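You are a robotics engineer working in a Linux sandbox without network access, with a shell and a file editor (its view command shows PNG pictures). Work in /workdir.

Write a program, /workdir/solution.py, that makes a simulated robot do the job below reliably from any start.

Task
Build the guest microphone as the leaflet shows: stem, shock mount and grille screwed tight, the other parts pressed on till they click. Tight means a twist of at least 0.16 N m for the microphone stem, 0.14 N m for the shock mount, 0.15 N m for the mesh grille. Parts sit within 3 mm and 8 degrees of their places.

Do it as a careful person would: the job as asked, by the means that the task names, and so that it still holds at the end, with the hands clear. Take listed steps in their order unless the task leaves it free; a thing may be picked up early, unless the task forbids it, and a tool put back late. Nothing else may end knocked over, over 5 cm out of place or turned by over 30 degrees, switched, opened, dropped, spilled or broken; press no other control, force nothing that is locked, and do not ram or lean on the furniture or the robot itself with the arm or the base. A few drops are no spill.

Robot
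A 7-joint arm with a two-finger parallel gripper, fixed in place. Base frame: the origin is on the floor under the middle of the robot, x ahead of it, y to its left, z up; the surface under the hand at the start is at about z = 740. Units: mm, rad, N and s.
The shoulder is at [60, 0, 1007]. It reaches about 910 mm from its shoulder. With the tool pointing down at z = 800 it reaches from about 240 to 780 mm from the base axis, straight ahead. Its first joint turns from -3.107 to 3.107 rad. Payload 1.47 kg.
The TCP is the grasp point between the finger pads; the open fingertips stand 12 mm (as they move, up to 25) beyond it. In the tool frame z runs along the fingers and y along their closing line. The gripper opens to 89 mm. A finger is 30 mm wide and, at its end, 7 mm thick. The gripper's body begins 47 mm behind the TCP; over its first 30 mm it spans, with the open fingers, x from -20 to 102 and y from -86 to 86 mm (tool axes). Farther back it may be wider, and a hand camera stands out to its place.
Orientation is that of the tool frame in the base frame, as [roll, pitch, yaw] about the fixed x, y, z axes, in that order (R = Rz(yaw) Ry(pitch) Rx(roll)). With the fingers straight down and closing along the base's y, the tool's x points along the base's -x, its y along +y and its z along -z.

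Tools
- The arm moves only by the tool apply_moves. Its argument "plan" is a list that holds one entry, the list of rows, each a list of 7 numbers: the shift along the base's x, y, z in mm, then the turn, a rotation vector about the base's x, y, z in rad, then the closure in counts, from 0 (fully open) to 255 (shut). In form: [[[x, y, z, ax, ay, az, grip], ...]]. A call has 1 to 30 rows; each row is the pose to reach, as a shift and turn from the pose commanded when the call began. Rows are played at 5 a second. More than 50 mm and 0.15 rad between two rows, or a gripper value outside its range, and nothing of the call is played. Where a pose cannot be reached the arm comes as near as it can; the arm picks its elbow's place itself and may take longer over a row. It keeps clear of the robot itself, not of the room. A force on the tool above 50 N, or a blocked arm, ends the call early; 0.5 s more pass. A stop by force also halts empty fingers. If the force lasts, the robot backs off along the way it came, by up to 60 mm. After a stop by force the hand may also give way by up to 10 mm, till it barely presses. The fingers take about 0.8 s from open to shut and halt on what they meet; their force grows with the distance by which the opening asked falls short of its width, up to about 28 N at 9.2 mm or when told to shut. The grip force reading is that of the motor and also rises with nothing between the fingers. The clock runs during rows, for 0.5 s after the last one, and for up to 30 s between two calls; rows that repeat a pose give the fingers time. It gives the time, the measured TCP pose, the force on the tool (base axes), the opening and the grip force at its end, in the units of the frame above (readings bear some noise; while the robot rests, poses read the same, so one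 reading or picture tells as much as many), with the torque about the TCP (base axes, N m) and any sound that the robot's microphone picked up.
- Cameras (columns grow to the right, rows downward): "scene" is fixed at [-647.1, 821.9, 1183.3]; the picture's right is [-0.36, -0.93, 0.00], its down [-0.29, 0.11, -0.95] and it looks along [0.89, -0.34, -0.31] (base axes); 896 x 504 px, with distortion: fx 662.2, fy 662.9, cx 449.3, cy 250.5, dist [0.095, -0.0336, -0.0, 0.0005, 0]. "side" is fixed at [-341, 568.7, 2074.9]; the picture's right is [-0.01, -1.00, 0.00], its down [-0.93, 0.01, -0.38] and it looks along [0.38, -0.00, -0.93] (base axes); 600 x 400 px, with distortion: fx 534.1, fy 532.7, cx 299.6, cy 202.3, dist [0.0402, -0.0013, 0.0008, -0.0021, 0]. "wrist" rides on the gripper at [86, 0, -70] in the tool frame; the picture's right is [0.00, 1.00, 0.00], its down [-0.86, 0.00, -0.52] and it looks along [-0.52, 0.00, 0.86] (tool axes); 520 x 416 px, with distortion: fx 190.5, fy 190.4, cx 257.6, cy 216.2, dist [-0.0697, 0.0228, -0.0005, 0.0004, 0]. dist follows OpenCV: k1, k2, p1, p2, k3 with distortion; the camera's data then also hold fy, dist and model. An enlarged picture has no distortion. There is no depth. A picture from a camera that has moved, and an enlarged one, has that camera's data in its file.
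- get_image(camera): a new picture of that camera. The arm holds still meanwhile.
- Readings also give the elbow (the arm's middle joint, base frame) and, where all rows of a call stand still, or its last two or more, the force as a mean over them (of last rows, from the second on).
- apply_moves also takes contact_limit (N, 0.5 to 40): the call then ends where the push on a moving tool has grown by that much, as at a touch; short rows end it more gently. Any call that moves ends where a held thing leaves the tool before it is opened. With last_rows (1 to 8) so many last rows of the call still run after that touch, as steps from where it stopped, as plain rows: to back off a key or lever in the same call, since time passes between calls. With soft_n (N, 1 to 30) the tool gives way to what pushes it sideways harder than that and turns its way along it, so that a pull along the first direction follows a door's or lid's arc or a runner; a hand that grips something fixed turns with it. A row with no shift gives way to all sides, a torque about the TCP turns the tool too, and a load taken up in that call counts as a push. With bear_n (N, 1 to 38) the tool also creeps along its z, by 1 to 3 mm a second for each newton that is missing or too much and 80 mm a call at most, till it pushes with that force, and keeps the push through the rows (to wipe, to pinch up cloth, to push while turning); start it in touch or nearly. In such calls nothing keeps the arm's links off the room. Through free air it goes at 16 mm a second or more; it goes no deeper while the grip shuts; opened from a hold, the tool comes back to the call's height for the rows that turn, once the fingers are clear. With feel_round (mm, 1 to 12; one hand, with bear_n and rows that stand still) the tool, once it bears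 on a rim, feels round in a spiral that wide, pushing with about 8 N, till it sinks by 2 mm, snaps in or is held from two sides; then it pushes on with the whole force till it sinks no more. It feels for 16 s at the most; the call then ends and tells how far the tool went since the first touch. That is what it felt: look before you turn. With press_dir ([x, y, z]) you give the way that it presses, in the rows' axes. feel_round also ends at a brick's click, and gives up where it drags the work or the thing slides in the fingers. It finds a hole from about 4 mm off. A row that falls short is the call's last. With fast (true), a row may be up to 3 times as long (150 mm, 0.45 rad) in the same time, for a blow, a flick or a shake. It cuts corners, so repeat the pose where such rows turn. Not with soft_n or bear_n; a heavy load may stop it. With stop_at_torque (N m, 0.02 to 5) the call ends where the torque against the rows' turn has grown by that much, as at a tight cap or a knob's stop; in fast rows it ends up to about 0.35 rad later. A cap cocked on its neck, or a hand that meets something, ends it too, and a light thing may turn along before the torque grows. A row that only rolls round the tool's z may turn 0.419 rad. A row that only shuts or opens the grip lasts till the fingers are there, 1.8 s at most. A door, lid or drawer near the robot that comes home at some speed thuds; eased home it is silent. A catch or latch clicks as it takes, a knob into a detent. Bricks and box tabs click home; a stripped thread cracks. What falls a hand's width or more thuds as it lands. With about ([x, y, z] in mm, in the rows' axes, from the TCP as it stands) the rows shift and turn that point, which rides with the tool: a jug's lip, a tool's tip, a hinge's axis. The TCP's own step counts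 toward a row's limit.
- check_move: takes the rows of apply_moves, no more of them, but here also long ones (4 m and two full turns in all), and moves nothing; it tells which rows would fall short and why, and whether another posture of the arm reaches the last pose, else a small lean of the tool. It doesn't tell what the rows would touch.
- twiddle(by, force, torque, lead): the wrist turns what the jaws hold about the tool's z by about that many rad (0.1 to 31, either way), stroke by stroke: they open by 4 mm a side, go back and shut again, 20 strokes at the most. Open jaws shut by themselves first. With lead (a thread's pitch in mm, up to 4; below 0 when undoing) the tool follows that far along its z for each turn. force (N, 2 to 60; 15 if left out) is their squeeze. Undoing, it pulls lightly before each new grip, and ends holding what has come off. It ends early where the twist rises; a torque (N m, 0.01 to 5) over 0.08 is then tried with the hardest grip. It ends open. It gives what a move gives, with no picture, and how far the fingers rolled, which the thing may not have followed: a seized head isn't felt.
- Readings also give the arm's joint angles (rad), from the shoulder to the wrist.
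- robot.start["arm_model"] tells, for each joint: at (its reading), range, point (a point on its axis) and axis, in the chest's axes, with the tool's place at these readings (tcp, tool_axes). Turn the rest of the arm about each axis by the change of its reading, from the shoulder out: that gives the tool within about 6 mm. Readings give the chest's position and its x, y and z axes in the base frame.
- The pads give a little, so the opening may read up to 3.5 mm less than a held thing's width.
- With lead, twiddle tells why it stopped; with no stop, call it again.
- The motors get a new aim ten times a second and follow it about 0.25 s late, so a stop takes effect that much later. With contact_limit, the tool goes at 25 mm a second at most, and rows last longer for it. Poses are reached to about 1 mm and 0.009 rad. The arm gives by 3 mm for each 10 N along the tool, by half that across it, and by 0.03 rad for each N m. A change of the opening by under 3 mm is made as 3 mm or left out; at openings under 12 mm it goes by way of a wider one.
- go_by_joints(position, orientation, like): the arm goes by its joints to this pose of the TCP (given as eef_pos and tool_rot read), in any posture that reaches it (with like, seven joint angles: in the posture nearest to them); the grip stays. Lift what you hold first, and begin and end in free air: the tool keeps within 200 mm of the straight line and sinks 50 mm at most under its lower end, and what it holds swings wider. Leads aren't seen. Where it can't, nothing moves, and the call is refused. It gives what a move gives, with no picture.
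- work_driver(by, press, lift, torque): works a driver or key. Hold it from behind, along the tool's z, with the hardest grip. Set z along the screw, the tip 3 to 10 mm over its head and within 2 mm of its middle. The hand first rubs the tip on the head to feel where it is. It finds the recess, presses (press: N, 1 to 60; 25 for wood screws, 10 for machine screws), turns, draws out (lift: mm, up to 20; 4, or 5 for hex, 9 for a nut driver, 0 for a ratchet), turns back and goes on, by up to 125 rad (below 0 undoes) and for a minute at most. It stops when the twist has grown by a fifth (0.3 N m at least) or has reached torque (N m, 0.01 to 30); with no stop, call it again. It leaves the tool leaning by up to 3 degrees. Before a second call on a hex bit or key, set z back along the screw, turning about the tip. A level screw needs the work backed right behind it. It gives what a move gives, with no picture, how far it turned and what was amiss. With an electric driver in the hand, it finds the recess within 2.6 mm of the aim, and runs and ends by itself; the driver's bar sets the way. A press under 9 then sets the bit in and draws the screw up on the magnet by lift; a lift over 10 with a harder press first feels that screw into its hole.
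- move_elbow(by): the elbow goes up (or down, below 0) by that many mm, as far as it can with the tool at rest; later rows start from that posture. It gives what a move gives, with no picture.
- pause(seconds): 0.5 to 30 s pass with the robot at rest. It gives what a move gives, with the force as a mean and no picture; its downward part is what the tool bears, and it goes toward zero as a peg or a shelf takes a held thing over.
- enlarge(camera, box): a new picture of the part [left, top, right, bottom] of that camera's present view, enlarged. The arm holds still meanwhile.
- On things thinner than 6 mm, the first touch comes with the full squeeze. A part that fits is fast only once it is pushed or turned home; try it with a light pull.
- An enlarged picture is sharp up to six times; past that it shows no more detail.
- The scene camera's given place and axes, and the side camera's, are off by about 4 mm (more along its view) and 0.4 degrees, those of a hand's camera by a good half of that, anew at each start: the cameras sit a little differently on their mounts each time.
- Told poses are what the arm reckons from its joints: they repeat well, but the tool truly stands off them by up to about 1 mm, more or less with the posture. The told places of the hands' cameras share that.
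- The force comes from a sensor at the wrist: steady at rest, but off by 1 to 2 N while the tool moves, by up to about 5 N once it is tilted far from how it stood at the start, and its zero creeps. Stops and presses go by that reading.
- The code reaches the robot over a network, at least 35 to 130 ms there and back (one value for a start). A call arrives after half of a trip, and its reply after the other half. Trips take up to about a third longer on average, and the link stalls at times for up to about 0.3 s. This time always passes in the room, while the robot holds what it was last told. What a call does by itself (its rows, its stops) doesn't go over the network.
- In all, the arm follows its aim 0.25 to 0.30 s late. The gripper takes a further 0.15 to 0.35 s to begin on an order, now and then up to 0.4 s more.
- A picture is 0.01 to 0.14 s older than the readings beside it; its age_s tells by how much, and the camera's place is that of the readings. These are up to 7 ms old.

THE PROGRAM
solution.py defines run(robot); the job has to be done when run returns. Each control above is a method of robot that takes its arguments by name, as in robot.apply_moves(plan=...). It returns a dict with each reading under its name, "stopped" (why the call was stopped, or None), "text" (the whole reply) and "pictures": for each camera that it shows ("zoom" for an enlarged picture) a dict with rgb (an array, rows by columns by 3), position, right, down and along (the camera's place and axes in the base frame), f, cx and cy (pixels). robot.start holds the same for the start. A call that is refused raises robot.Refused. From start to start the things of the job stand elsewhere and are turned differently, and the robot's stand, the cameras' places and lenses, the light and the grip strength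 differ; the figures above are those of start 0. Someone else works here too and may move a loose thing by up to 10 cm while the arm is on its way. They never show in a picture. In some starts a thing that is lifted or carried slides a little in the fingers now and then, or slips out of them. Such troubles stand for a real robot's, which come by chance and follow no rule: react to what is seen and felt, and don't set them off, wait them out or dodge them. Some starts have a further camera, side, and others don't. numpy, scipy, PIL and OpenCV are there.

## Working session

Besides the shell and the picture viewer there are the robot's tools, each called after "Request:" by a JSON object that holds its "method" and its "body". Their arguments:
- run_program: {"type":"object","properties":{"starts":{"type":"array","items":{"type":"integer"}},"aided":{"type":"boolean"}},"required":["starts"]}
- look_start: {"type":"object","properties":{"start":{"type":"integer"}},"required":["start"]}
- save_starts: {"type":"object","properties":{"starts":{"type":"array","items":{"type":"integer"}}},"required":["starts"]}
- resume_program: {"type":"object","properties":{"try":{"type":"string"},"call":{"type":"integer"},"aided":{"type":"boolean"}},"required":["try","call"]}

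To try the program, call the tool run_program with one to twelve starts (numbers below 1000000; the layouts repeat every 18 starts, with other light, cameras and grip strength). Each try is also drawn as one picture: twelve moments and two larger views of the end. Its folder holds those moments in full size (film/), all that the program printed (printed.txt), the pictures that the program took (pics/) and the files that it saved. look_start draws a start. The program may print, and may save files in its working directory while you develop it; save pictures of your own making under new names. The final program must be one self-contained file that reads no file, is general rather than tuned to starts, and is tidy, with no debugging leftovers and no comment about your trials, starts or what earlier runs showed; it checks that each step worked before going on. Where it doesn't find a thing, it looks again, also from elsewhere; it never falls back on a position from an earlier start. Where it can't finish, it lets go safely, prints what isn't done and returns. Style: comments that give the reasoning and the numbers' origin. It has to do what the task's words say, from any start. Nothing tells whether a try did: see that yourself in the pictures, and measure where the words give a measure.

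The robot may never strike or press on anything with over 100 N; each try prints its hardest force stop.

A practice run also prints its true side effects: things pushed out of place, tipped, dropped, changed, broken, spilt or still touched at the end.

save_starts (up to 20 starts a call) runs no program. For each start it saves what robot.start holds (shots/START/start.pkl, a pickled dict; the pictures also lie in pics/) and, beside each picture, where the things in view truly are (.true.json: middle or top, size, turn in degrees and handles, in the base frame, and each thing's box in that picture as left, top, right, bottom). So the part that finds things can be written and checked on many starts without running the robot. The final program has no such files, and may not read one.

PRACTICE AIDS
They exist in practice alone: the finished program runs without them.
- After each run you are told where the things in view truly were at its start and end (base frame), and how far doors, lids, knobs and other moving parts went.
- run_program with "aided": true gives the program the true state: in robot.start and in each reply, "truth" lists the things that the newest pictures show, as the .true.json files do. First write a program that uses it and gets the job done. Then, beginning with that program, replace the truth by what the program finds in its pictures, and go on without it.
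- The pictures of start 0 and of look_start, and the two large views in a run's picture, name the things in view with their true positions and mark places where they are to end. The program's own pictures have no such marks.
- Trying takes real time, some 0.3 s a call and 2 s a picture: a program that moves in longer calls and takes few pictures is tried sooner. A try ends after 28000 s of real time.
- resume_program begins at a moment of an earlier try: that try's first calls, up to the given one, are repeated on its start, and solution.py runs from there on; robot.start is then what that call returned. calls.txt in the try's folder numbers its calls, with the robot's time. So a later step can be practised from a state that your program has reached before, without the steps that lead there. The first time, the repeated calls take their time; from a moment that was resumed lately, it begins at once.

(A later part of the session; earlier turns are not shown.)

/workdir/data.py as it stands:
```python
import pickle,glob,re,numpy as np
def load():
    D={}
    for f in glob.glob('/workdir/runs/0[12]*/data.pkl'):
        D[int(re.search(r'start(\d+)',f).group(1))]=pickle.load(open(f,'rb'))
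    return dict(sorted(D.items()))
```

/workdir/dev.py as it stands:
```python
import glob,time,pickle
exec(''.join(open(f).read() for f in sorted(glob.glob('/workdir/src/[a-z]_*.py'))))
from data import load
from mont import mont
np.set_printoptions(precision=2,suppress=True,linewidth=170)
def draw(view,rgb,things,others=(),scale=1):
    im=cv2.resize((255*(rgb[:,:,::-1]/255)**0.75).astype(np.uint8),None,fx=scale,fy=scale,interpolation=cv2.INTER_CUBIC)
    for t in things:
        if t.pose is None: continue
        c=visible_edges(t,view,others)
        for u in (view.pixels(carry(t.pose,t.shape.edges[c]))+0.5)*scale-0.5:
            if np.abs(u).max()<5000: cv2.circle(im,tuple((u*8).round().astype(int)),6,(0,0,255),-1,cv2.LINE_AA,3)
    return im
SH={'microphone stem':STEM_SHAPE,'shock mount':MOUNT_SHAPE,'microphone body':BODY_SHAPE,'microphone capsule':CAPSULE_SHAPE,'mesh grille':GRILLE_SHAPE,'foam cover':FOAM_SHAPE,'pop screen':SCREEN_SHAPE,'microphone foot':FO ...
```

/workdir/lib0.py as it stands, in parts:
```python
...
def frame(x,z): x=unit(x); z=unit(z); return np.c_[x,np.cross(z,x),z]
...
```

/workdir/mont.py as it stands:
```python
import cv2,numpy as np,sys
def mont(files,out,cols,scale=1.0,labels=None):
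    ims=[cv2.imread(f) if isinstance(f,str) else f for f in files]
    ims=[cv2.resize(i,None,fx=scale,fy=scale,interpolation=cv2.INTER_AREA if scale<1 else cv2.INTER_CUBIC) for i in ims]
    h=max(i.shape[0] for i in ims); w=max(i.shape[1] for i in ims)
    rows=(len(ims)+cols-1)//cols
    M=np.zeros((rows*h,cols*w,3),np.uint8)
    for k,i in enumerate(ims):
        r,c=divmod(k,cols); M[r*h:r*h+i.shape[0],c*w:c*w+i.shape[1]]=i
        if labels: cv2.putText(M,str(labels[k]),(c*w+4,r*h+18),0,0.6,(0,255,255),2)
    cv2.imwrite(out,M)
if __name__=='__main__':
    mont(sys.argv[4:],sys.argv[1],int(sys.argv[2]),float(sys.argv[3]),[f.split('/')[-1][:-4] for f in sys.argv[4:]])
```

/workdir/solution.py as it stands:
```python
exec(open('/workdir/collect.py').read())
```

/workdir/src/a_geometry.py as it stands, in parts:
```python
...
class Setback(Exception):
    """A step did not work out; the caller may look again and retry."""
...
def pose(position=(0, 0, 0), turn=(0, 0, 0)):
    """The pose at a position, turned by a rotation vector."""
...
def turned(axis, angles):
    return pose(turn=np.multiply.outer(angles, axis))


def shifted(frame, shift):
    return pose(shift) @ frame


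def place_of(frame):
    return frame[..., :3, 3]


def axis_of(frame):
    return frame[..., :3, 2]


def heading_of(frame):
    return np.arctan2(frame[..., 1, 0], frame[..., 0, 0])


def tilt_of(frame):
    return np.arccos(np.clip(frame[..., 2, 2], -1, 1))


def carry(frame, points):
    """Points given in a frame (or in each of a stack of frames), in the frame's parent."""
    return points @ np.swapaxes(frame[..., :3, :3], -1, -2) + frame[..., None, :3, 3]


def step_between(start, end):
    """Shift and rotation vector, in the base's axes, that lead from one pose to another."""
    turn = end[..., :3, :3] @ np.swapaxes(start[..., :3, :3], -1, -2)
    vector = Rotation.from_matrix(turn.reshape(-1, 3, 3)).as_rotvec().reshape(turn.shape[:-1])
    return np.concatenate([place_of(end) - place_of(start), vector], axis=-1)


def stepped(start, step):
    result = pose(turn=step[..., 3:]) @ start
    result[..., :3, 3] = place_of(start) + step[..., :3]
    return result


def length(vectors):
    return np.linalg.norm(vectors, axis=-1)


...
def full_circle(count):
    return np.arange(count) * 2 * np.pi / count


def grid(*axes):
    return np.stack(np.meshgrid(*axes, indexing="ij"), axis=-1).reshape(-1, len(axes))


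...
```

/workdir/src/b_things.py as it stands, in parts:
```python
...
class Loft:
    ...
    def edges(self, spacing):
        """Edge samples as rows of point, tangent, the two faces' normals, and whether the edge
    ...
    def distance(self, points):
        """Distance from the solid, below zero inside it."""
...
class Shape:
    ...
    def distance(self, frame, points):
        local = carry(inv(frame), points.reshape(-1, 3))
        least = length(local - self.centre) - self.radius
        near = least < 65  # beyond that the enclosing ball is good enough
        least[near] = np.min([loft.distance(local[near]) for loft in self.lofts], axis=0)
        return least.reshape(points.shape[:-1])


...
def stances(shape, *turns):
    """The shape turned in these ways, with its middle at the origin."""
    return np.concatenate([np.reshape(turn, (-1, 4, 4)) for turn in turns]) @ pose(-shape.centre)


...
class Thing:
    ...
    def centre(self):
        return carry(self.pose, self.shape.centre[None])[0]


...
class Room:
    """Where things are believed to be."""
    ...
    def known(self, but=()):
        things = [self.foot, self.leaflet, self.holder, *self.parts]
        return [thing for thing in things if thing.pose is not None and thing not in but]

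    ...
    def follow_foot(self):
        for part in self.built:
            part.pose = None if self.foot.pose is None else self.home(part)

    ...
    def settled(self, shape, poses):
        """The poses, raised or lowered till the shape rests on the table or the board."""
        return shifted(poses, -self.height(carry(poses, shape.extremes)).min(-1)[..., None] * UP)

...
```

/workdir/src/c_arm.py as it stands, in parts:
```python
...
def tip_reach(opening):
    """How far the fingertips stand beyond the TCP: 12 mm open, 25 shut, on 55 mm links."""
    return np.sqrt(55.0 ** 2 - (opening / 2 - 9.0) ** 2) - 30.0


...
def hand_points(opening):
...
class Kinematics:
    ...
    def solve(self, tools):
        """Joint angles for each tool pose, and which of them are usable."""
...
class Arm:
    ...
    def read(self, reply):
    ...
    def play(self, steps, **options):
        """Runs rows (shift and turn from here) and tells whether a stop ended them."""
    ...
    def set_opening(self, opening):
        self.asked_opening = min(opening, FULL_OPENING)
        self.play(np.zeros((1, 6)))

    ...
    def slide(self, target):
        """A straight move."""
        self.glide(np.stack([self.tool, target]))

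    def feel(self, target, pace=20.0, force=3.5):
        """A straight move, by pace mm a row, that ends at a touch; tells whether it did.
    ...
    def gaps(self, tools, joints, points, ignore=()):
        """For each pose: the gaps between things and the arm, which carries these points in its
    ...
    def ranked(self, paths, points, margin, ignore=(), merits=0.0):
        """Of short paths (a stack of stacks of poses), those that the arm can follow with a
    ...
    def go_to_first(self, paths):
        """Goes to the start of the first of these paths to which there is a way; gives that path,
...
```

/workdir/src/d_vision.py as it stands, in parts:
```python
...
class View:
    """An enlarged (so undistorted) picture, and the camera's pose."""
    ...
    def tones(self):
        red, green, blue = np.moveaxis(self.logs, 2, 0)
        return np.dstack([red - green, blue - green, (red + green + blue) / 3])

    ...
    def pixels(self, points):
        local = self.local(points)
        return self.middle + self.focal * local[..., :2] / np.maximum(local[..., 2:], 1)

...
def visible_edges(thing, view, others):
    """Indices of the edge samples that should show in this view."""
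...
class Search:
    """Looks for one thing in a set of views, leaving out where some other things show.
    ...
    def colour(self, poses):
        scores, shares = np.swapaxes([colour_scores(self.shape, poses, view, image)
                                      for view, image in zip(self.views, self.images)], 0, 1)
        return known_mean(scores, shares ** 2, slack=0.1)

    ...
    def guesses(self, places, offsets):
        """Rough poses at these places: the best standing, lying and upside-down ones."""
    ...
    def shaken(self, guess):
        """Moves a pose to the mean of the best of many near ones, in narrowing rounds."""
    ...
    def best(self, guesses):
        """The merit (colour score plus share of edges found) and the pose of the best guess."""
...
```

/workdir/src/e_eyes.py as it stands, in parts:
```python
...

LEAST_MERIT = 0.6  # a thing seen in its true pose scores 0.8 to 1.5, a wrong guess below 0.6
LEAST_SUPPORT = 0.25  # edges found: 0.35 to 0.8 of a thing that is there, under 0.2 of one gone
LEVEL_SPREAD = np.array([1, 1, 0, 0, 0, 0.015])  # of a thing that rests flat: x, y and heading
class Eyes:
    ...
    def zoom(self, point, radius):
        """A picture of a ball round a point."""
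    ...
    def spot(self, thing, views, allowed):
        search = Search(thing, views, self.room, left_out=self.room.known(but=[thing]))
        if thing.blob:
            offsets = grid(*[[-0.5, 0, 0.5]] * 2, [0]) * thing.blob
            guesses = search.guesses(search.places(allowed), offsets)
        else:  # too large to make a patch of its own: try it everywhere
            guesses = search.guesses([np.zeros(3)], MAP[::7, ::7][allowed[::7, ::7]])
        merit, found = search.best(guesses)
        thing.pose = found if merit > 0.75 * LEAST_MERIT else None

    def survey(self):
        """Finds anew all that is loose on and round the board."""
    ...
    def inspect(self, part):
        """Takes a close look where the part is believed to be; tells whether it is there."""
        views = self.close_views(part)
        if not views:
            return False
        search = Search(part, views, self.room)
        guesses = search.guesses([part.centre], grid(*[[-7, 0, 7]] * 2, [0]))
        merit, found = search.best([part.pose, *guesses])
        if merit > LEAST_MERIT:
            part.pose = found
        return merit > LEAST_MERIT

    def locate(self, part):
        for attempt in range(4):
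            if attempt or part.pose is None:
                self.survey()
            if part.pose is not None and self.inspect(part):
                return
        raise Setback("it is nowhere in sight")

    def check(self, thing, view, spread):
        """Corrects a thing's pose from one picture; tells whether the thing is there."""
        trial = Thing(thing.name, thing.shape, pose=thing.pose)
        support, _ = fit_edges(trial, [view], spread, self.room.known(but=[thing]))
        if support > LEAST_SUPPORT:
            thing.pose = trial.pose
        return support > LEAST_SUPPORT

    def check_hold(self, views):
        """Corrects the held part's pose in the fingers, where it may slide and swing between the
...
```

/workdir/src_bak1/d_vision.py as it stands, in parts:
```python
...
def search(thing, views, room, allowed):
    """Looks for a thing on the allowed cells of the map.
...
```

```bash
cd /workdir && cat > t7.py <<'E'
from dev import *
D=load(); C=pickle.load(open('cal.pkl','rb')); PO=pickle.load(open('poses.pkl','rb'))
ims=[]
for n,k in ((27,3),(31,0)):
    d=D[n]; tr=d['shots'][-1]['truth']
    W=[View(s['pic']) for s in d['shots'] if s['tag']=='wide']
    tint=np.median(np.concatenate([v.tones[v.green] for v in W]),0)
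    room=Room(); b=tr['green work board']; room.board.pose=pose((*b['centre'][:2],740),UP*np.radians(b['yaw']))
    p=room.parts[k]; S_=[s for s in d['shots'] if s['tag']==p.name]
    V=[View(s['pic'],tint) for s in S_]
    for v in V: v.frame=v.frame@C[n]
    t=tr[p.name]; S=Search(p,V,room); G=S.guesses([np.array(t['centre'])],grid(*[[-7,0,7]]*2,[0]))
    R=[S.best([g]) for g in G]
    print(n,t,axis_of(PO[n,p.name]),S.best([PO[n,p.name]])[0])
    for g,r in zip(G,R): print('  ',round(r[0],2),axis_of(g),axis_of(r[1]),S.colour(r[1][None]))
    p.pose=max(R,key=lambda r:r[0])[1]
    ims+=[draw(v,s['pic']['rgb'],[p]) for v,s in zip(V,S_)]
mont(ims,'v/m1.png',3,0.7)
E
python t7.py
```

```text
27 {'name': 'microphone capsule', 'centre': [232.0, 294.0, 751.0], 'size': [23.0, 23.0, 22.0], 'yaw': -44.0, 'tilt': 90, 'foot_top_z': [735.0, 768.0]} [-0.7  -0.72  0.03] 1.1795470364635743
   1.13 [-0.73 -0.68 -0.01] [-0.7  -0.71  0.03] [0.39]
   0.88 [-0.63  0.78 -0.03] [-0.7   0.71 -0.  ] [0.38]
   0.53 [ 0.09  0.02 -1.  ] [ 0.   -0.06 -1.  ] [0.28]
31 {'name': 'microphone stem', 'centre': [78.0, 511.0, 759.0], 'size': [30.0, 30.0, 70.0], 'yaw': 78.0, 'tilt': 96, 'foot_top_z': [741.0, 778.0]} [ 0.19  0.98 -0.1 ] 1.027624527324989
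   1.01 [ 0.25  0.97 -0.08] [ 0.2   0.98 -0.08] [0.64]
   1.01 [ 0.21  0.98 -0.03] [ 0.2   0.98 -0.08] [0.64]
   0.48 [-0.29 -0.15  0.94] [-0.31 -0.16  0.94] [0.33]
   0.6 [-0.17  0.29  0.94] [-0.1   0.23  0.97] [0.43]
```

View /workdir/v/m1.png

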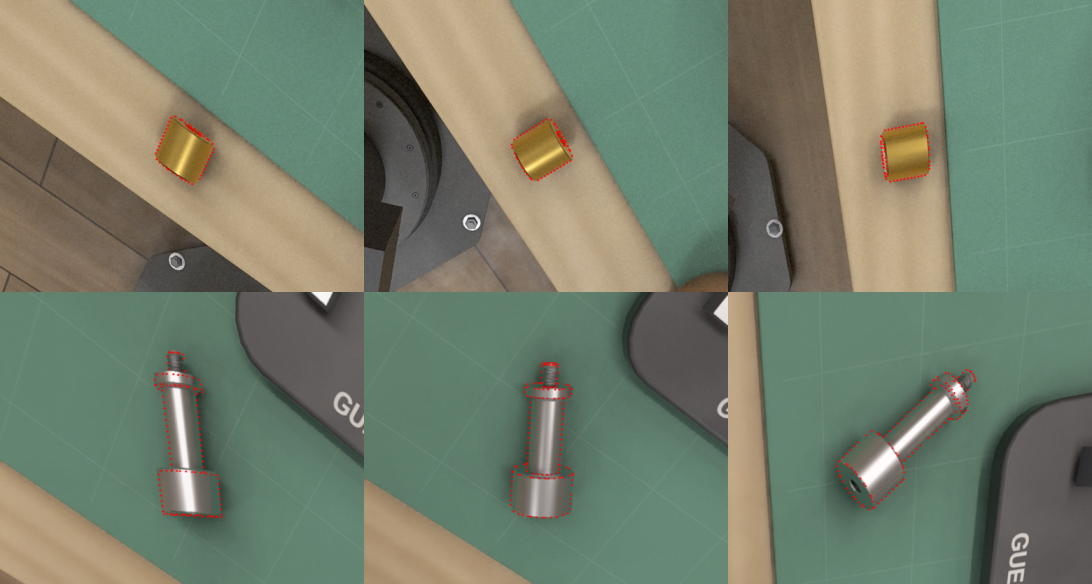

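```bash
cd /workdir && python - <<'E'
from dev import *
D=load(); PO=pickle.load(open('poses.pkl','rb'))
ims=[]
for s in D[27]['shots']:
    if s['tag']=='microphone capsule':
        v=View(s['pic']); u=v.pixels(np.array([[232,294,751.]]))[0].astype(int)
        ims.append(cv2.resize(s['pic']['rgb'][u[1]-55:u[1]+55,u[0]-55:u[0]+55,::-1],None,fx=3,fy=3,interpolation=cv2.INTER_CUBIC))
for s in D[24]['shots']:
    if s['tag']=='microphone capsule':
        v=View(s['pic']); u=v.pixels(np.array([s['truth']['microphone capsule']['centre']]))[0].astype(int)
        ims.append(cv2.resize(s['pic']['rgb'][u[1]-55:u[1]+55,u[0]-55:u[0]+55,::-1],None,fx=3,fy=3,interpolation=cv2.INTER_CUBIC))
mont(ims,'v/m1.png',3,1)
E
```

```text
(no output)
```

View /workdir/v/m1.png

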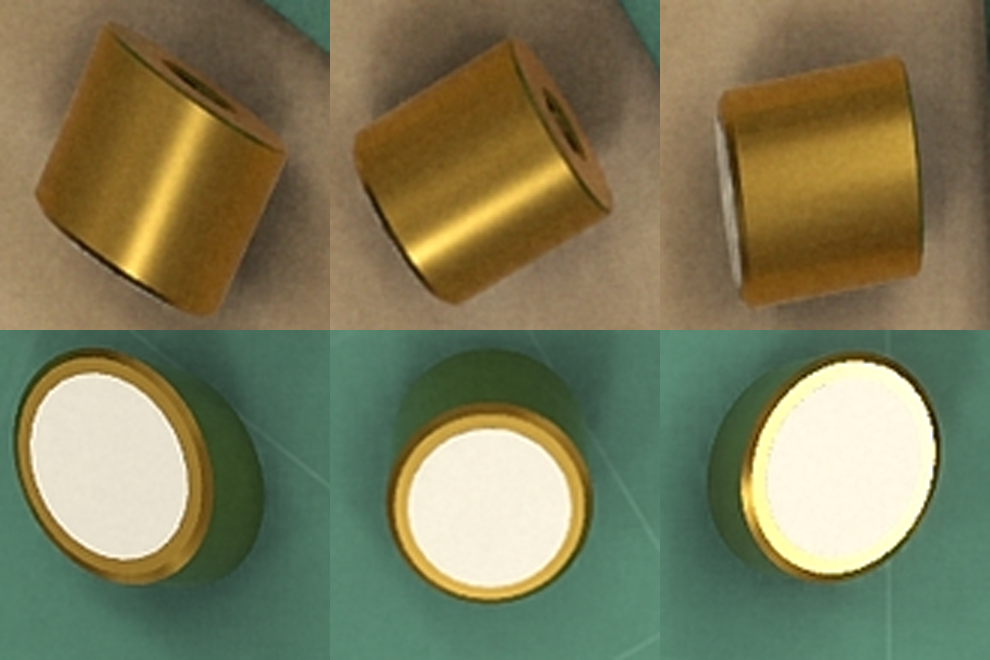

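```bash
cd /workdir && python - <<'E'
s=open('src/e_eyes.py').read()
s=s.replace('''        merit, found = search.best([part.pose, *guesses])
        if merit''','''        merit, found = search.best([part.pose, *guesses])
        if found is not None:  # the two ends of a part can look much alike
            flipped = found @ pose(2 * part.shape.centre) @ turned(EY, np.pi)
            merit, found = search.best([found, search.shaken(flipped)])
        if merit''')
s=s.replace("LEAST_MERIT = 0.6  # a thing seen in its true pose scores 0.8 to 1.5, a wrong guess below 0.6","LEAST_MERIT = 0.75  # seen closely, a part in its true pose scores 0.95 to 1.6")
s=s.replace("0.75 * LEAST_MERIT","0.65 * LEAST_MERIT")
open('src/e_eyes.py','w').write(s)
E
cat > src/f_job.py <<'E'


# ----------------------------------------------------------------------------------------------
# The job
# ----------------------------------------------------------------------------------------------

STANDOFF = 70.0  # the hand stops this far back from a grip, to look once more
HOVER = 45.0  # from this far over its entry, a held part does not hide what it goes on
ROLL_LIMIT = 2.7  # strokes stay 0.35 rad short of the last joint's stops
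# Angles between the fingers and a part's axis, the handiest first. Over 0 the camera is towards
# the part's top; at 65 a lying part is taken with little lean, and stood up with the hand clear.
SLANTS = np.radians([0, -10, -20, -30, 15, 30, 40, 65, 78, 90, -90, 115, 140, 155])


def holds_of(part):
    """Poses that the part may have in the tool frame, with the pads across its axis."""
    for slant, reach, higher in product(SLANTS, (12, 8.5, 5), (0, 4)):
        yield (pose(UP * (tip_reach(part.width) - reach)) @ turned(EY, np.pi - slant)
               @ pose(-UP * (part.waist + higher)) @ turned(UP, np.pi / 2))


def alike(part, frame):
    """The poses in which the part looks as it does in this one."""
    if part.spins > 2:  # let one of them have its x level, as a grip from straight above has
        level = np.cross(UP, axis_of(frame)) @ frame[:3, :3]
        frame = frame @ turned(UP, np.arctan2(level[1], level[0]))
    return frame @ turned(UP, full_circle(part.spins))


def backed(tools, distances):
    """Each tool pose, drawn back along its fingers by each of the distances."""
    return tools[:, None] @ pose(-np.outer(distances, UP))


def raised(tools, heights):
    return shifted(tools[:, None], np.outer(heights, UP))


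def open_hand(part, gap):
    """The hand opened round a part, as far forward as its tips come when they shut on it."""
    opening = part.width + 2 * gap
    return hand_points(opening) + UP * max(0, tip_reach(part.width) - tip_reach(opening))


class Builder:
    def __init__(self, robot):
        self.room = Room()
        self.arm = Arm(robot, self.room)
        self.eyes = Eyes(robot, self.arm, self.room)

    # Planning

    def grip_paths(self, part, hold, gap):
        """Ways down to the part for this hold, each ending with the lift."""
        tools = alike(part, part.pose) @ inv(hold)
        paths = np.concatenate([backed(tools, (STANDOFF, 40, 15, 0)), raised(tools, [STANDOFF])], 1)
        lean = np.pi - tilt_of(tools)
        return self.arm.ranked(paths[lean < 0.9], open_hand(part, gap), 0.7 * gap,
                               merits=-20 * lean[lean < 0.9])

    def seat_paths(self, part, hold):
        """Ways down to the part's place for this hold, each ending with the retreat."""
        tools = alike(part, self.room.home(part)) @ pose(UP * part.rest) @ inv(hold)
        paths = np.concatenate([raised(tools, (part.entry - part.rest + HOVER, 20, 0)),
                                backed(tools, (30, STANDOFF))], 1)
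        return self.arm.ranked(paths, open_hand(part, 5), 2.0, ignore=[part])

    def parking_paths(self, part, hold):
        """Ways to set the part down on free board: upright if the hold allows that, else lying
        with its top away from the robot, which is how it is best taken up again."""
        room = self.room
        spots = carry(room.board.pose, grid(np.arange(-240, 241, 40), np.arange(-80, 81, 40), [25]))
        air = room.distance(spots, ignore=[part])
        reach = length(spots[:, :2] - self.arm.kinematics.points[0, :2])
        merits = air.clip(0, 80) / 2 - np.abs(reach - 480) / 10
        best = [index for index in np.argsort(-merits) if air[index] > part.shape.radius + 8][:12]
        spots, merits = spots[best], merits[best]
        outward = pose(spots, np.outer(np.arctan2(spots[:, 1], spots[:, 0]), UP))[:, None]
        lying = turned(UP, np.linspace(-1.5, 1.5, 7)) @ turned(EY, np.pi / 2)
        both_ways_up = lying[:, None] @ turned(UP, np.array([0.5, -0.5]) * np.pi)
        for turns in (turned(UP, full_circle(16)), both_ways_up):
            poses = room.settled(part.shape, outward @ stances(part.shape, turns))
            tools = poses.reshape(-1, 4, 4) @ inv(hold)
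            paths = np.concatenate([raised(tools, (STANDOFF, 30, 0)), backed(tools, [STANDOFF])], 1)
            paths = self.arm.ranked(paths, open_hand(part, 5), 6, ignore=[part],
                                    merits=np.repeat(merits, poses.shape[1]))
            if len(paths):
                break
        return paths

    def approach(self, part):
        """Opens the hand and brings it before the part, with the handiest hold that can put the
        part on, or else with one that can set it down better. Gives the grip's pose."""
        arm = self.arm
        for onward, gap, hold in product((self.seat_paths, self.parking_paths), (8, 4), holds_of(part)):
            paths = self.grip_paths(part, hold, gap)
            if len(paths) and len(onward(part, hold)):
                arm.set_opening(part.width + 2 * gap)
                path = arm.go_to_first(paths)
                if path is not None:
                    return path[3], hold
        raise Setback("the hand can't get at it")

    # Taking and leaving

    def pick(self, part):
        arm, eyes = self.arm, self.eyes
        grip, hold = self.approach(part)
        part.pose = grip @ hold
        if not eyes.check(part, eyes.zoom(part.centre, part.shape.radius + 10),
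                          (0.7, 0.7, 0.2, 0.005, 0.005, 0.01)):
            raise Setback("it is no longer where it was")
        grip = part.pose @ inv(hold)
        arm.slide(grip @ pose(-UP * (STANDOFF - 10)))
        arm.feel(grip @ pose(-UP * 6))
        if length(place_of(arm.tool) - place_of(grip)) > 9:
            raise Setback("the fingers touched something on the way down")
        arm.feel(grip, pace=2.5)
        arm.set_opening(part.squeeze)
        # The pads give by up to 3.5 mm, and the foam is squeezed by as much.
        if not part.width - 5 < arm.opening < part.width + 2.5:
            raise Setback(f"the fingers closed to {arm.opening:.0f} mm instead of on it")
        # The pads have centred it, but along them it is where it was seen.
        off = step_between(hold, inv(arm.tool) @ part.pose) * (1, 0, 1, 0, 1, 0)
        arm.held, arm.hold = part, stepped(hold, off)
        arm.slide(shifted(arm.tool, UP * 30))

    def let_go(self, gap=5):
        """Opens the fingers and draws them back along their length."""
        arm = self.arm
        width = arm.held.width if arm.held else arm.opening
        arm.held = None
        arm.set_opening(width + 2 * gap)
        arm.slide(arm.tool @ pose(-UP * STANDOFF))

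    def park(self, part):
        """Sets the held part down on the board."""
        arm = self.arm
        path = arm.go_to_first(self.parking_paths(part, arm.hold))
        if path is None:
            raise Setback("there is no room to set it down")
        place = path[2] @ arm.hold
        self.eyes.check_hold([self.eyes.zoom(part.centre, part.shape.radius + 10)])
        tool = place @ inv(arm.hold)
        arm.slide(shifted(tool, UP * (STANDOFF - 10)))
        if not arm.feel(shifted(tool, UP * 8)):
            arm.feel(shifted(tool, -UP * 6), pace=1.5)
        if arm.tool[2, 3] > tool[2, 3] + 15:
            raise Setback("something is in the way where it was to be set down")
        self.let_go()

    # Putting a part on

    def sight_seat(self, part, whole_foot):
        """Measures, in the same pictures, the held part and what it is to go on. Gives the pose
        in which the part is home."""
        room, eyes = self.room, self.eyes
        home = room.home(part)
        mouth = place_of(home) + UP * part.entry
        ends = np.stack([mouth, place_of(part.pose)])
        views = [eyes.zoom(ends.mean(0), length(ends[1] - ends[0]) / 3 + 32)]
        if whole_foot:
            if not eyes.check(room.foot, eyes.zoom(room.foot.centre, 100), 2 * LEVEL_SPREAD):
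                room.foot.pose = None
                raise Setback("the foot is no longer where it was")
            room.follow_foot()
            views.append(eyes.zoom(part.centre, part.shape.radius + 10))
        if not eyes.check_hold(views):
            raise Setback("it does not sit in the fingers as it was taken")
        # The nearest edges tell best where the mouth is: shift the foot to agree with them.
        below = [thing for thing in room.built if np.allclose(thing.seat[:2], part.seat[:2])]
        nearest = below[-1] if below else room.foot
        before = nearest.pose
        if eyes.check(nearest, views[0], (0.5, 0.5, 0, 0, 0, 0)) and below:
            room.foot.pose = shifted(room.foot.pose, place_of(nearest.pose) - place_of(before))
        room.follow_foot()
        homes = alike(part, room.home(part))
        return homes[np.argmin(length(step_between(part.pose, homes)[:, 3:]))]

    def over_seat(self, part):
        """How far the part's underside is above its place."""
        return part.pose[2, 3] - self.room.home(part)[2, 3]

    def insert(self, part):
        """Lowers the held part onto its stud or into its socket, as far as it goes by itself."""
        arm = self.arm
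        if arm.go_to_first(self.seat_paths(part, arm.hold)) is None:
            raise Setback("there is no way to its place")
        for height, whole_foot in ((12, True), (3, False)):
            tool = self.sight_seat(part, whole_foot) @ inv(arm.hold)
            arm.slide(shifted(tool, UP * (part.entry + height)))
        arm.slide(shifted(tool, UP * (part.entry + 3)))  # once more, to take up the arm's play
        arm.feel(shifted(tool, -UP * 2), pace=1.5)
        if part.squeeze and self.over_seat(part) < part.entry:
            return  # the squeezed foam binds on the grille, and slides on once it is let go
        if self.over_seat(part) > part.rest + 2.5 and part.spins > 2:
            arm.play(np.zeros((3, 6)), bear_n=8, feel_round=4, press_dir=[0, 0, -1])
        if self.over_seat(part) > part.rest + 2.5:
            raise Setback("it did not go on")

    def come_over(self, part, opening, tips, short):
        """Brings the fingers down along the axis of a part that is on its place, till their tips
        are short of a height over its underside. Gives the tool's pose at that height."""
        arm = self.arm
        place = place_of(self.room.home(part)) + UP * (self.over_seat(part) + tips + tip_reach(opening))
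        tools = pose(place, np.outer(full_circle(16), UP)) @ HAND_DOWN
        arm.set_opening(opening)
        paths = arm.ranked(raised(tools, (STANDOFF, 30, short)), hand_points(opening), 2, [part])
        path = arm.go_to_first(paths)
        if path is None:
            raise Setback("the hand can't get over it")
        self.confirm(part, 6)
        return shifted(path[-1], -UP * short)

    def confirm(self, part, slack):
        """Checks in a picture that the part is on its place, to within a slack (mm) in height."""
        view = self.eyes.zoom(part.centre, part.shape.radius + 10)
        if not self.eyes.check(part, view, (0.5, 0.5, 3, 0.01, 0.01, 0.01)):
            raise Setback("it is not to be seen on its place")
        if not self.is_on(part, slack + part.entry * bool(part.squeeze and slack > 3)):
            raise Setback("it does not sit on its place")

    def is_on(self, part, slack):
        off = place_of(part.pose) - place_of(self.room.home(part))
        return length(off[:2]) < 3 and abs(off[2]) < slack + part.rest * (slack > 3) and tilt_of(part.pose) < 0.12

    # Making it fast

    def free_roll(self, part):
        """The widest range of the last joint through which the hand can roll where it is."""
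        arm = self.arm
        angles = np.linspace(-ROLL_LIMIT, ROLL_LIMIT, 37)
        tools = arm.tool @ turned(UP, angles - arm.joints[6])
        joints = np.tile(arm.joints, (len(angles), 1))
        free = arm.gaps(tools, joints, hand_points(part.width + 10), [part])[0].min(1) > 2
        here = np.argmin(np.abs(angles - arm.joints[6]))
        run = angles[free & (np.cumsum(~free) == np.cumsum(~free)[here])]
        if len(run) < 6:
            raise Setback("there is no room to turn it")
        return run[0], run[-1]

    def roll(self, angle, pace, lead=0.0, **options):
        """Rolls the hand clockwise, following a thread down; tells whether a stop ended that."""
        count = int(np.ceil(abs(angle) / pace))
        angles = np.arange(1, count + 1) / count * angle
        return self.arm.play(np.outer(angles, [0, 0, -lead / (2 * np.pi), 0, 0, -1]), **options)

    def screw(self, part):
        """Turns the part home, stroke by stroke, and on till the twist is well over the mark."""
        arm = self.arm
        tips = part.waist - 12
        if arm.held and tilt_of(arm.hold) > np.pi - 0.1:
            arm.held = None
        else:
            if arm.held:
                self.let_go()
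            if arm.feel(self.come_over(part, part.width + 12, tips + 1, 0)):
                raise Setback("the fingers touched something on the way down")
        first, last = self.free_roll(part)
        turned_by, creep, twists = 0.0, 0, [0.0]
        while turned_by < 32:  # it takes three turns
            arm.set_opening(part.width + 10)
            while arm.joints[6] > first + 0.15:
                self.roll(max(first - arm.joints[6], -2.9), 0.4)
            part.pose = shifted(self.room.home(part), UP * part.lead * max(0, 3 - turned_by / (2 * np.pi)))
            place = place_of(part.pose) + UP * (tips + tip_reach(part.width))
            arm.slide(pose(place, UP * (heading_of(arm.tool) + np.pi)) @ HAND_DOWN)
            unloaded = arm.reply["moment"][2]
            arm.set_opening(0)
            if abs(arm.opening - part.width) > 4:
                raise Setback("it is not between the fingers")
            while arm.joints[6] < last - 0.1:
                start = arm.joints[6]
                if creep:  # the twist rises over a third of a radian, up to a hard stop
                    self.roll(0.035, 1, part.lead)
                    creep -= 1
                elif self.roll(min(last - start, 2.9, max(15 - turned_by, 2.9)), 0.4 if turned_by < 12.5 else 0.1,
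                               part.lead, stop_at_torque=0.08):
                    creep = 8
                turned_by += arm.joints[6] - start
                twists.append(arm.reply["moment"][2] - unloaded)
                if twists[-1] > 0.07:
                    creep = 4
                # Readings scatter by about 0.02 N m, hence two of them and the third to spare.
                if min(twists[-2:]) > 1.35 * part.twist or twists[-1] > 2.5 * part.twist:
                    self.let_go()
                    return
        raise Setback("it turns without getting tight")

    def bear_down(self):
        """Presses ever harder, up to the most that a push fit needs; tells whether it clicked."""
        arm, clicks = self.arm, self.arm.clicks
        for force in (6, 12, 18, 24, 31):
            if arm.play(np.zeros((7, 6)), bear_n=force, soft_n=1) or arm.clicks > clicks:
                break
        arm.play(np.zeros((5, 6)), bear_n=1, soft_n=1)
        return arm.clicks > clicks

    def press(self, part):
        """Presses the part home: in the grip if that is firm and from above, else, or if it
        slides in the grip, with the fingertips."""
        arm = self.arm
        if arm.held:
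            firm = not part.squeeze and tilt_of(arm.hold) > np.pi - 0.1
            arm.held = None
            clicked = firm and self.bear_down()
            self.let_go()
            if clicked:
                return
        # Between the tips there is room for the body's pin.
        tool = self.come_over(part, min(14, part.width - 4), part.crown, 4)
        depth = self.over_seat(part)
        if not arm.feel(shifted(tool, UP * 5)):
            arm.feel(shifted(tool, -UP * (depth + 2)), pace=1.5)
        clicked = self.bear_down()
        arm.slide(shifted(arm.tool, UP * STANDOFF))
        if not clicked:
            raise Setback("it did not click")

    # The whole

    def advance(self, part):
        """Takes the part as far as it can be taken in one go; tells whether it is home."""
        arm = self.arm
        if self.room.foot.pose is None:
            self.eyes.survey()
        if not arm.held:
            self.eyes.locate(part)
            if not self.is_on(part, 6):
                self.pick(part)
        if arm.held:
            if not len(self.seat_paths(part, arm.hold)):
                self.park(part)
                return False
            self.insert(part)
        if part.twist:
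            self.screw(part)
        else:
            self.press(part)
        part.pose = self.room.home(part)
        self.confirm(part, 2.5)
        return True

    def back_off(self):
        """Gets clear after a setback, with the part if it is still held."""
        arm = self.arm
        if arm.held:
            arm.feel(shifted(arm.tool, UP * 50), force=10)
        else:
            arm.set_opening(arm.opening + 12)
            arm.feel(arm.tool @ pose(-UP * STANDOFF), force=10)

    def install(self, part):
        for _ in range(8):
            try:
                if self.advance(part):
                    self.room.built.append(part)
                    self.room.follow_foot()
                    return
            except Setback as setback:
                print(f"{part.name}: {setback}")
                self.back_off()
        raise Setback(f"the {part.name} could not be put on")


def run(robot):
    builder = Builder(robot)
    try:
        for part in builder.room.parts:
            builder.install(part)
    except Setback as setback:
        print(f"Stopped: {setback}.")
    missing = [part.name for part in builder.room.parts if part not in builder.room.built]
    print(f"Not done: {', '.join(missing)}." if missing else "The microphone is built.")
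E
cat > harness.py <<'E'
# development wrapper: logs calls, fits and truth
import time as _t, traceback as _tb, os as _os, pickle as _pk
_log=open('log.txt','w',buffering=1); _truth={}; _B=[None]; _n=[0]; _last=[None]; _views=[]
np.set_printoptions(precision=2,suppress=True,linewidth=200)
def L(*a): print(*a,file=_log)
class _Proxy:
    def __init__(s,r):
        s._r=r; s.start=r.start; s.Refused=r.Refused; s._note(r.start)
    def _note(s,r):
        for t in r.get('truth') or []: _truth[t['name']]=t
    def __getattr__(s,name):
        f=getattr(s._r,name)
        def g(**k):
            _n[0]+=1
            try: r=f(**k)
            except Exception as e: L(f'  #{_n[0]} {name} REFUSED {e}'); raise
            s._note(r)
            if name=='apply_moves':
                rows=k['plan'][0]; o={a:b for a,b in k.items() if a!='plan'}
                L(f"  #{_n[0]} t={r['time_s']} n={len(rows)} {np.array(rows[-1])} {o or ''} -> {r['eef_pos']} w={r['gripper_width']} F={r['force']} Mz={r['moment'][2]} q={np.array(r['joint angles'])} {r.get('heard') or ''} {(r['stopped'] or '')[:90]}")
            elif name=='check_move':
                if 'every row' not in r['text']: L(f'  #{_n[0]} check {r["text"][:200]}')
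            elif name=='enlarge': _last[0]=r['pictures']['zoom']['rgb']
            return r
        return g
def _err(t):
    tr=_truth.get(t.name)
    if t.pose is None: return f'{t.name} None'
    s=f'{t.name} c={t.centre.round(1)} tilt={np.degrees(tilt_of(t.pose)):.1f}'
    if tr: s+=f" err={(t.centre-tr['centre']).round(1)} true tilt={tr['tilt']}"
    if t.name in('microphone foot','pop screen'): s+=f" yaw={np.degrees(heading_of(t.pose)):.1f}/{tr and tr['yaw']}"
    return s
def _draw(view,things,tag):
    im=(255*(view.rgb[:,:,::-1]/255)**0.75).astype(np.uint8).copy()
    im[~np.isfinite(view.logs[...,0])]//=2
    for t in things:
        if t.pose is None: continue
        c=visible_edges(t,view,_B[0].room.known(but=[t]))
        for u in view.pixels(carry(t.pose,t.shape.edges[c])):
            if np.abs(u).max()<5000: cv2.circle(im,tuple((u*8).round().astype(int)),6,(0,0,255),-1,cv2.LINE_AA,3)
    _os.makedirs('o',exist_ok=True); cv2.imwrite(f'o/{view.n:04d}_{tag}.jpg',im)
def _wrap(cls,name,after=None,before=True):
    f=getattr(cls,name)
    def g(self,*a,**k):
        if before: L(f"{name} {a[0].name if a and hasattr(a[0],'name') else ''} cpu={_t.process_time():.0f}")
        try: r=f(self,*a,**k)
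        except Setback as e:
            if before: L(f'SETBACK in {name}: {e}')
            raise
        if after: after(self,r,*a,**k)
        return r
    setattr(cls,name,g)
_sup=[0]; _fe=fit_edges
def fit_edges(*a,**k):
    r=_fe(*a,**k); _sup[0]=r[0]; return r
_merit=[0]
def _a(s,r,*a): r.rgb=_last[0]; r.n=_n[0]; _views.append(r); del _views[:-12]
_wrap(Eyes,'take',_a,False)
def _a(s,r,*a): _merit[0]=r[0]
_wrap(Search,'best',_a,False)
def _a(s,r,t,*a): L(f'  spot {_merit[0]:.2f}',_err(t))
_wrap(Eyes,'spot',_a,False)
def _a(s,r):
    for t in s.room.known(): L('  =',_err(t))
    L('  correction',step_between(np.eye(4),s.correction)*[1,1,1,1e3,1e3,1e3])
    for v in _views[-10:]: _draw(v,s.room.known(),'survey')
    cv2.imwrite(f'o/{_n[0]:04d}_clutter.jpg',(s.room.clutter.clip(0,60)*4).astype(np.uint8))
_wrap(Eyes,'survey',_a)
def _a(s,r,t):
    L(f'  inspect {r} {_merit[0]:.2f}',_err(t))
    for v in _views[-3:]: _draw(v,[t],'inspect')
_wrap(Eyes,'inspect',_a)
def _a(s,r,t,v,*a): L(f'  check {r} {_sup[0]:.2f} pic {v.n}',_err(t)); _draw(v,[t]+([s.arm.held] if s.arm.held else []),'check')
_wrap(Eyes,'check',_a,False)
_ch=Eyes.check_hold
def _g(s,vs):
    h=s.arm.hold; r=_ch(s,vs); L(f'  hold {r} {_sup[0]:.2f} pic {vs[0].n} moved {step_between(h,s.arm.hold)*[1,1,1,57,57,57]}',_err(s.arm.held))
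    for v in vs: _draw(v,[s.arm.held],'hold')
    return r
Eyes.check_hold=_g
def _a(s,r,p): L(f'  approach slant={180-np.degrees(tilt_of(r[1])):.0f} lean={180-np.degrees(tilt_of(r[0])):.0f} hold={place_of(r[1])}')
_wrap(Builder,'approach',_a)
def _a(s,r,p): L(f'  inserted over_seat={s.over_seat(p):.1f}')
_wrap(Builder,'insert',_a)
for _m in ('pick','park','screw','press','back_off','advance'): _wrap(Builder,_m)
def _a(s,r,*a): _B[0]=s
_wrap(Builder,'__init__',_a,False)
_run=run
def run(robot):
    t0=_t.time()
    try: _run(_Proxy(robot))
    except Exception: L(_tb.format_exc()); print('CRASH',_tb.format_exc()[-300:])
    L(f'END calls={_n[0]} real={_t.time()-t0:.0f} cpu={_t.process_time():.0f}')
E
cat > mk.sh <<'E'
#!/bin/bash
# mk.sh dev|final
cd /workdir
if [ "$1" = final ]; then cat src/0_head.py src/[a-z]_*.py > solution.py; else cat src/[a-z]_*.py harness.py > solution.py; fi
python -m py_compile solution.py
E
chmod +x mk.sh; ./mk.sh dev
cat > t8.py <<'E'
# offline planner test on true poses
from dev import *
import sys
D=load(); PO=pickle.load(open('poses.pkl','rb'))
class R:
    Refused=Exception
    def check_move(s,plan): return {'text':''}
for n in list(D)[int(sys.argv[1])::2]:
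    d=D[n]; tr=d['shots'][-1]['truth']; r=R(); r.start=d['start']; B=Builder(r); room=B.room; arm=B.arm
    b=tr['green work board']; room.board.pose=pose((*b['centre'][:2],740),UP*np.radians(b['yaw']))
    room.foot.pose=PO[n,'microphone foot']
    for p in room.parts: p.pose=PO.get((n,p.name))
    room.holder.pose=room.parts[-1].pose
    l=tr.get('guest microphone leaflet')
    if l: room.leaflet.pose=pose((*l['centre'][:2],740),UP*np.radians(l['yaw']))@pose((0,-96,0))
    def glide(*legs):
        arm.tool=legs[-1][-1]; arm.joints=arm.kinematics.solve(arm.tool[None])[0][0]
    arm.glide=glide; arm.set_opening=lambda o:setattr(arm,'opening',o)
    out=f'{n}'
    for p in room.parts:
        if p.pose is not None:
            t0=time.time()
            try:
                g,h=B.approach(p); S=B.seat_paths(p,h)
                arm.held,arm.hold=p,h; arm.opening=p.width; glide([shifted(g,UP*30)])
                ok=arm.go_to_first(S if len(S) else B.parking_paths(p,h)) is not None
                out+=f" | {p.name[-4:]} {np.degrees(np.arctan2(h[0,2],-h[2,2])):.0f}/{180-np.degrees(tilt_of(g)):.0f} r{tip_reach(p.width)-(h@[0,0,p.waist,1])[2]:.0f} {len(S)}{'' if ok else ' NOWAY'} {time.time()-t0:.0f}s"
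            except Setback as e: out+=f' | {p.name[-4:]} FAIL {time.time()-t0:.0f}s'
        arm.held=None; room.built.append(p); room.follow_foot(); glide([pose(place_of(p.pose)*[1,1,0]+UP*1060,UP*(np.arctan2(*p.pose[1::-1,3])+np.pi))@HAND_DOWN])
    print(out,flush=True)
E
(OMP_NUM_THREADS=1 python t8.py 0 > o0.txt 2>&1 &  OMP_NUM_THREADS=1 python t8.py 1 > o1.txt 2>&1; wait); cat o0.txt o1.txt
```

```text
Traceback (most recent call last):
  File "/workdir/t8.py", line 11, in <module>
    room.foot.pose=PO[n,'microphone foot']
                   ~~^^^^^^^^^^^^^^^^^^^^^
KeyError: (0, 'microphone foot')
Traceback (most recent call last):
  File "/workdir/t8.py", line 11, in <module>
    room.foot.pose=PO[n,'microphone foot']
                   ~~^^^^^^^^^^^^^^^^^^^^^
KeyError: (3, 'microphone foot')
```

```bash
cd /workdir && sed -i "s|    room.foot.pose=PO\[n,'microphone foot'\]|    room.foot.pose=room.board.pose@pose((0,40,6))|" t8.py && (OMP_NUM_THREADS=1 python t8.py 0 > o0.txt 2>&1 &  OMP_NUM_THREADS=1 python t8.py 1 > o1.txt 2>&1; wait); cat o0.txt o1.txt
```

```text
0 | stem 78/17 r5 0 NOWAY 7s | ount 0/14 r12 14 0s | body 65/25 r12 9 0s | sule 0/0 r12 14 0s | ille 0/2 r12 14 0s | over 0/0 r12 14 0s | reen -30/30 r12 1 0s
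19 | stem 65/30 r5 5 NOWAY 4s | ount -30/30 r2 10 NOWAY 11s | body 65/25 r12 8 0s | sule -10/10 r12 15 NOWAY 6s | ille 0/15 r12 15 0s | over -10/7 r12 15 NOWAY 6s | reen -20/20 r12 1 0s
22 | stem FAIL 1s | ount 0/0 r12 14 0s | body 78/13 r9 8 2s | sule -20/0 r8 15 NOWAY 10s | ille 0/1 r12 14 0s | over -10/4 r12 14 0s | reen -10/10 r12 2 0s
24 | stem 115/20 r5 0 NOWAY 5s | ount 0/0 r12 15 0s | body 78/12 r12 8 1s | sule 0/1 r12 15 0s | ille 0/1 r12 15 0s | over 0/0 r12 15 0s | reen -20/20 r12 1 0s
26 | stem 65/30 r5 7 0s | ount 0/1 r12 15 0s | body 65/25 r12 9 0s | sule 0/1 r12 15 0s | ille 0/1 r8 15 NOWAY 5s | over 0/0 r12 15 0s | reen -10/10 r12 2 0s
28 | stem -90/6 r5 0 NOWAY 7s | ount -10/11 r12 15 NOWAY 2s | body 65/25 r12 9 NOWAY 5s | sule 0/2 r12 15 0s | ille 0/1 r12 15 0s | over 0/0 r12 15 0s | reen -10/10 r12 2 0s
30 | stem FAIL 1s | ount 0/0 r8 15 0s | body 65/25 r12 8 0s | sule 0/1 r12 15 0s | ille 0/1 r12 15 0s | over 0/0 r12 15 0s | reen -20/20 r12 1 0s
32 | stem 90/5 r12 0 1s | ount 0/1 r12 14 0s | body 65/17 r12 10 0s | sule 0/2 r12 14 0s | ille 0/2 r12 14 NOWAY 4s | over 0/0 r12 14 0s | reen 0/0 r12 2 0s
35 | stem 65/30 r5 6 0s | ount -30/21 r12 10 NOWAY 5s | body 65/26 r12 8 0s | sule 0/0 r12 15 NOWAY 2s | ille 0/2 r12 15 0s | over 0/0 r12 15 0s | reen -20/20 r12 1 0s
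3 | stem 65/30 r5 6 NOWAY 5s | ount 0/0 r1 14 NOWAY 10s | body 65/25 r12 11 0s | sule 0/0 r12 14 0s | ille 0/2 r12 14 0s | over 0/0 r12 14 0s | reen 0/0 r12 2 0s
20 | stem 65/30 r5 7 1s | ount 0/0 r12 15 1s | body 65/25 r12 8 0s | sule -10/10 r8 15 9s | ille 0/1 r12 15 0s | over 0/0 r12 15 0s | reen -30/30 r12 1 0s
23 | stem 90/5 r12 0 1s | ount -10/10 r12 15 NOWAY 4s | body 90/0 r12 4 1s | sule 0/0 r12 14 0s | ille 0/1 r8 14 NOWAY 3s | over 0/9 r8 14 0s | reen -10/10 r12 2 0s
25 | stem 90/5 r8 0 1s | ount 0/0 r12 15 NOWAY 2s | body 65/34 r5 8 0s | sule 0/0 r12 15 NOWAY 3s | ille 0/1 r12 15 0s | over 0/0 r12 15 0s | reen -30/30 r12 1 0s
27 | stem 78/18 r8 1 NOWAY 1s | ount -30/7 r2 10 NOWAY 4s | body 65/25 r12 8 0s | sule -90/2 r8 8 0s | ille 0/1 r12 15 0s | over 0/0 r12 15 0s | reen -20/20 r12 1 0s
29 | stem 65/31 r3 6 2s | ount 0/0 r12 14 NOWAY 4s | body 65/26 r12 10 0s | sule 0/0 r12 14 0s | ille 0/1 r12 14 NOWAY 3s | over 0/0 r12 14 0s | reen 0/0 r12 2 0s
31 | stem 65/31 r3 8 NOWAY 3s | ount 0/0 r12 15 NOWAY 2s | body 90/23 r5 4 1s | sule 0/0 r12 15 0s | ille -10/0 r12 15 0s | over 0/11 r12 15 0s | reen -20/20 r12 1 0s
33 | stem FAIL 1s | ount 0/0 r12 15 NOWAY 4s | body 78/12 r12 7 1s | sule 0/0 r12 15 NOWAY 3s | ille 0/1 r12 15 0s | over 0/0 r12 15 0s | reen 0/0 r12 2 0s
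```

```bash
cd /workdir && sed -e 's/for n in list(D)\[int(sys.argv\[1\])::2\]:/for n in [3]:/' t8.py > t9.py && python - <<'E'
s=open('/workdir/t9.py').read()
s=s.replace("    out=f'{n}'\n","""    out=f'{n}'
    og=arm.gaps; orr=arm.route; LOG=[]
    def gaps(t,j,p,ig=()):
        r=og(t,j,p,ig); i=np.unravel_index(r[0].argmin(),r[0].shape); LOG.append((len(t),round(r[0].min()),int(i[0]),int(i[1]),round(r[1].min()),round(t[0,2,3]),round(t[-1,2,3]))); return r
    cnt=[0]
    def route(t):
        LOG.clear(); r=orr(t)
        if r is None and cnt[0]<3: cnt[0]+=1; print(place_of(arm.tool),place_of(t),arm.joints,LOG[:20])
        return r
    arm.gaps=gaps; arm.route=route
""").replace("            t0=time.time()\n","            t0=time.time(); cnt[0]=1; print(p.name)\n")
open('/workdir/t9.py','w').write(s)
E
python t9.py | cut -c1-700
```

```text
microphone stem
[401.8  262.94 808.26] [471.82  85.53 844.31] [ 0.86  0.19  0.    2.36 -0.8   0.78 -0.92] [(70, -26, 17, 15, -4, 808, 844), (67, -2, 27, 15, 9, 833, 844), (65, 5, 6, 8, 27, 858, 858), (61, 6, 17, 8, 50, 883, 883), (60, 5, 19, 8, 73, 908, 908), (59, 6, 21, 8, 96, 933, 933), (58, 6, 29, 9, 119, 958, 958), (58, 6, 44, 9, 142, 983, 983), (57, 5, 51, 8, 165, 1008, 1008), (57, 9, 42, 8, 188, 1033, 1033), (57, 25, 42, 8, 210, 1058, 1058), (18, 7, 2, 8, 30, 808, 1058), (16, 7, 1, 9, 74, 844, 1058), (58, 42, 43, 8, 233, 1083, 1083), (20, 6, 2, 8, 30, 808, 1083), (17, 7, 1, 9, 74, 844, 1083), (58, 60, 43, 8, 256, 1108, 1108), (22, 6, 2, 8, 30, 808, 1108), (19, 7, 1, 9, 74, 844, 1108), (59, 65, 40, 115
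[401.8  262.94 808.26] [477.61  89.39 844.31] [ 0.86  0.19  0.    2.36 -0.8   0.78 -0.92] [(72, -40, 24, 15, 6, 808, 844), (69, 1, 38, 404, 19, 833, 844), (67, 5, 16, 8, 37, 858, 858), (64, 7, 22, 9, 61, 883, 883), (61, 6, 18, 8, 85, 908, 908), (58, 5, 51, 0, 108, 933, 933), (55, 9, 20, 8, 132, 958, 958), (52, 7, 22, 8, 155, 983, 983), (50, 7, 30, 9, 178, 1008, 1008), (51, 5, 29, 8, 201, 1033, 1033), (51, 5, 35, 8, 225, 1058, 1058), (52, 17, 42, 8, 247, 1083, 1083), (53, 36, 43, 8, 270, 1108, 1108), (22, 6, 2, 8, 30, 808, 1108), (19, 7, 4, 0, 74, 844, 1108), (54, 56, 44, 8, 293, 1133, 1133), (23, 7, 2, 8, 30, 808, 1133), (21, 7, 4, 0, 74, 844, 1133), (56, 65, 39, 210, 316, 1158, 1158), (25, 
shock mount
[ 465.  102. 1060.] [574.76 237.95 844.02] [ 0.25 -0.21  0.    2.   -0.    1.35  0.03] [(28, 9, 20, 9, 81, 1060, 844), (27, 9, 12, 8, 106, 1060, 869), (26, 7, 13, 8, 131, 1060, 894), (25, 8, 14, 8, 156, 1060, 919), (24, 10, 15, 8, 181, 1060, 944), (23, 9, 17, 8, 206, 1060, 969), (23, 8, 21, 8, 231, 1060, 994), (22, 26, 21, 8, 256, 1060, 1019), (2, 66, 0, 74, 297, 1060, 1060), (13, 7, 1, 0, 81, 844, 1019), (25, 47, 24, 8, 281, 1060, 1044), (2, 66, 0, 74, 297, 1060, 1060), (15, 7, 1, 0, 81, 844, 1044), (27, 65, 3, 14, 306, 1069, 1069), (2, 65, 1, 72, 297, 1060, 1069), (17, 7, 1, 0, 81, 844, 1069), (28, 65, 2, 287, 331, 1094, 1094), (4, 65, 3, 36, 297, 1060, 1094), (18, 7, 1, 0, 81, 844, 1094),
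[ 465.  102. 1060.] [574.76 237.95 844.02] [ 0.25 -0.21  0.    2.   -0.    1.35  0.03] [(28, 9, 20, 9, 81, 1060, 844), (27, 9, 12, 8, 106, 1060, 869), (26, 7, 13, 8, 131, 1060, 894), (25, 8, 14, 8, 156, 1060, 919), (24, 10, 15, 8, 181, 1060, 944), (23, 9, 17, 8, 206, 1060, 969), (23, 8, 21, 8, 231, 1060, 994), (22, 26, 21, 8, 256, 1060, 1019), (2, 66, 0, 74, 297, 1060, 1060), (13, 7, 1, 0, 81, 844, 1019), (25, 47, 24, 8, 281, 1060, 1044), (2, 66, 0, 74, 297, 1060, 1060), (15, 7, 1, 0, 81, 844, 1044), (27, 65, 16, 161, 306, 1069, 1069), (2, 65, 1, 72, 297, 1060, 1069), (17, 7, 1, 0, 81, 844, 1069), (28, 65, 12, 105, 331, 1094, 1094), (4, 65, 3, 36, 297, 1060, 1094), (18, 7, 1, 0, 81, 844, 109
microphone body
microphone capsule
mesh grille
foam cover
pop screen
3 | stem 65/30 r5 6 NOWAY 5s | ount 0/0 r1 14 NOWAY 10s | body 65/25 r12 11 0s | sule 0/0 r12 14 0s | ille 0/2 r12 14 0s | over 0/0 r12 14 0s | reen 0/0 r12 2 0s
```

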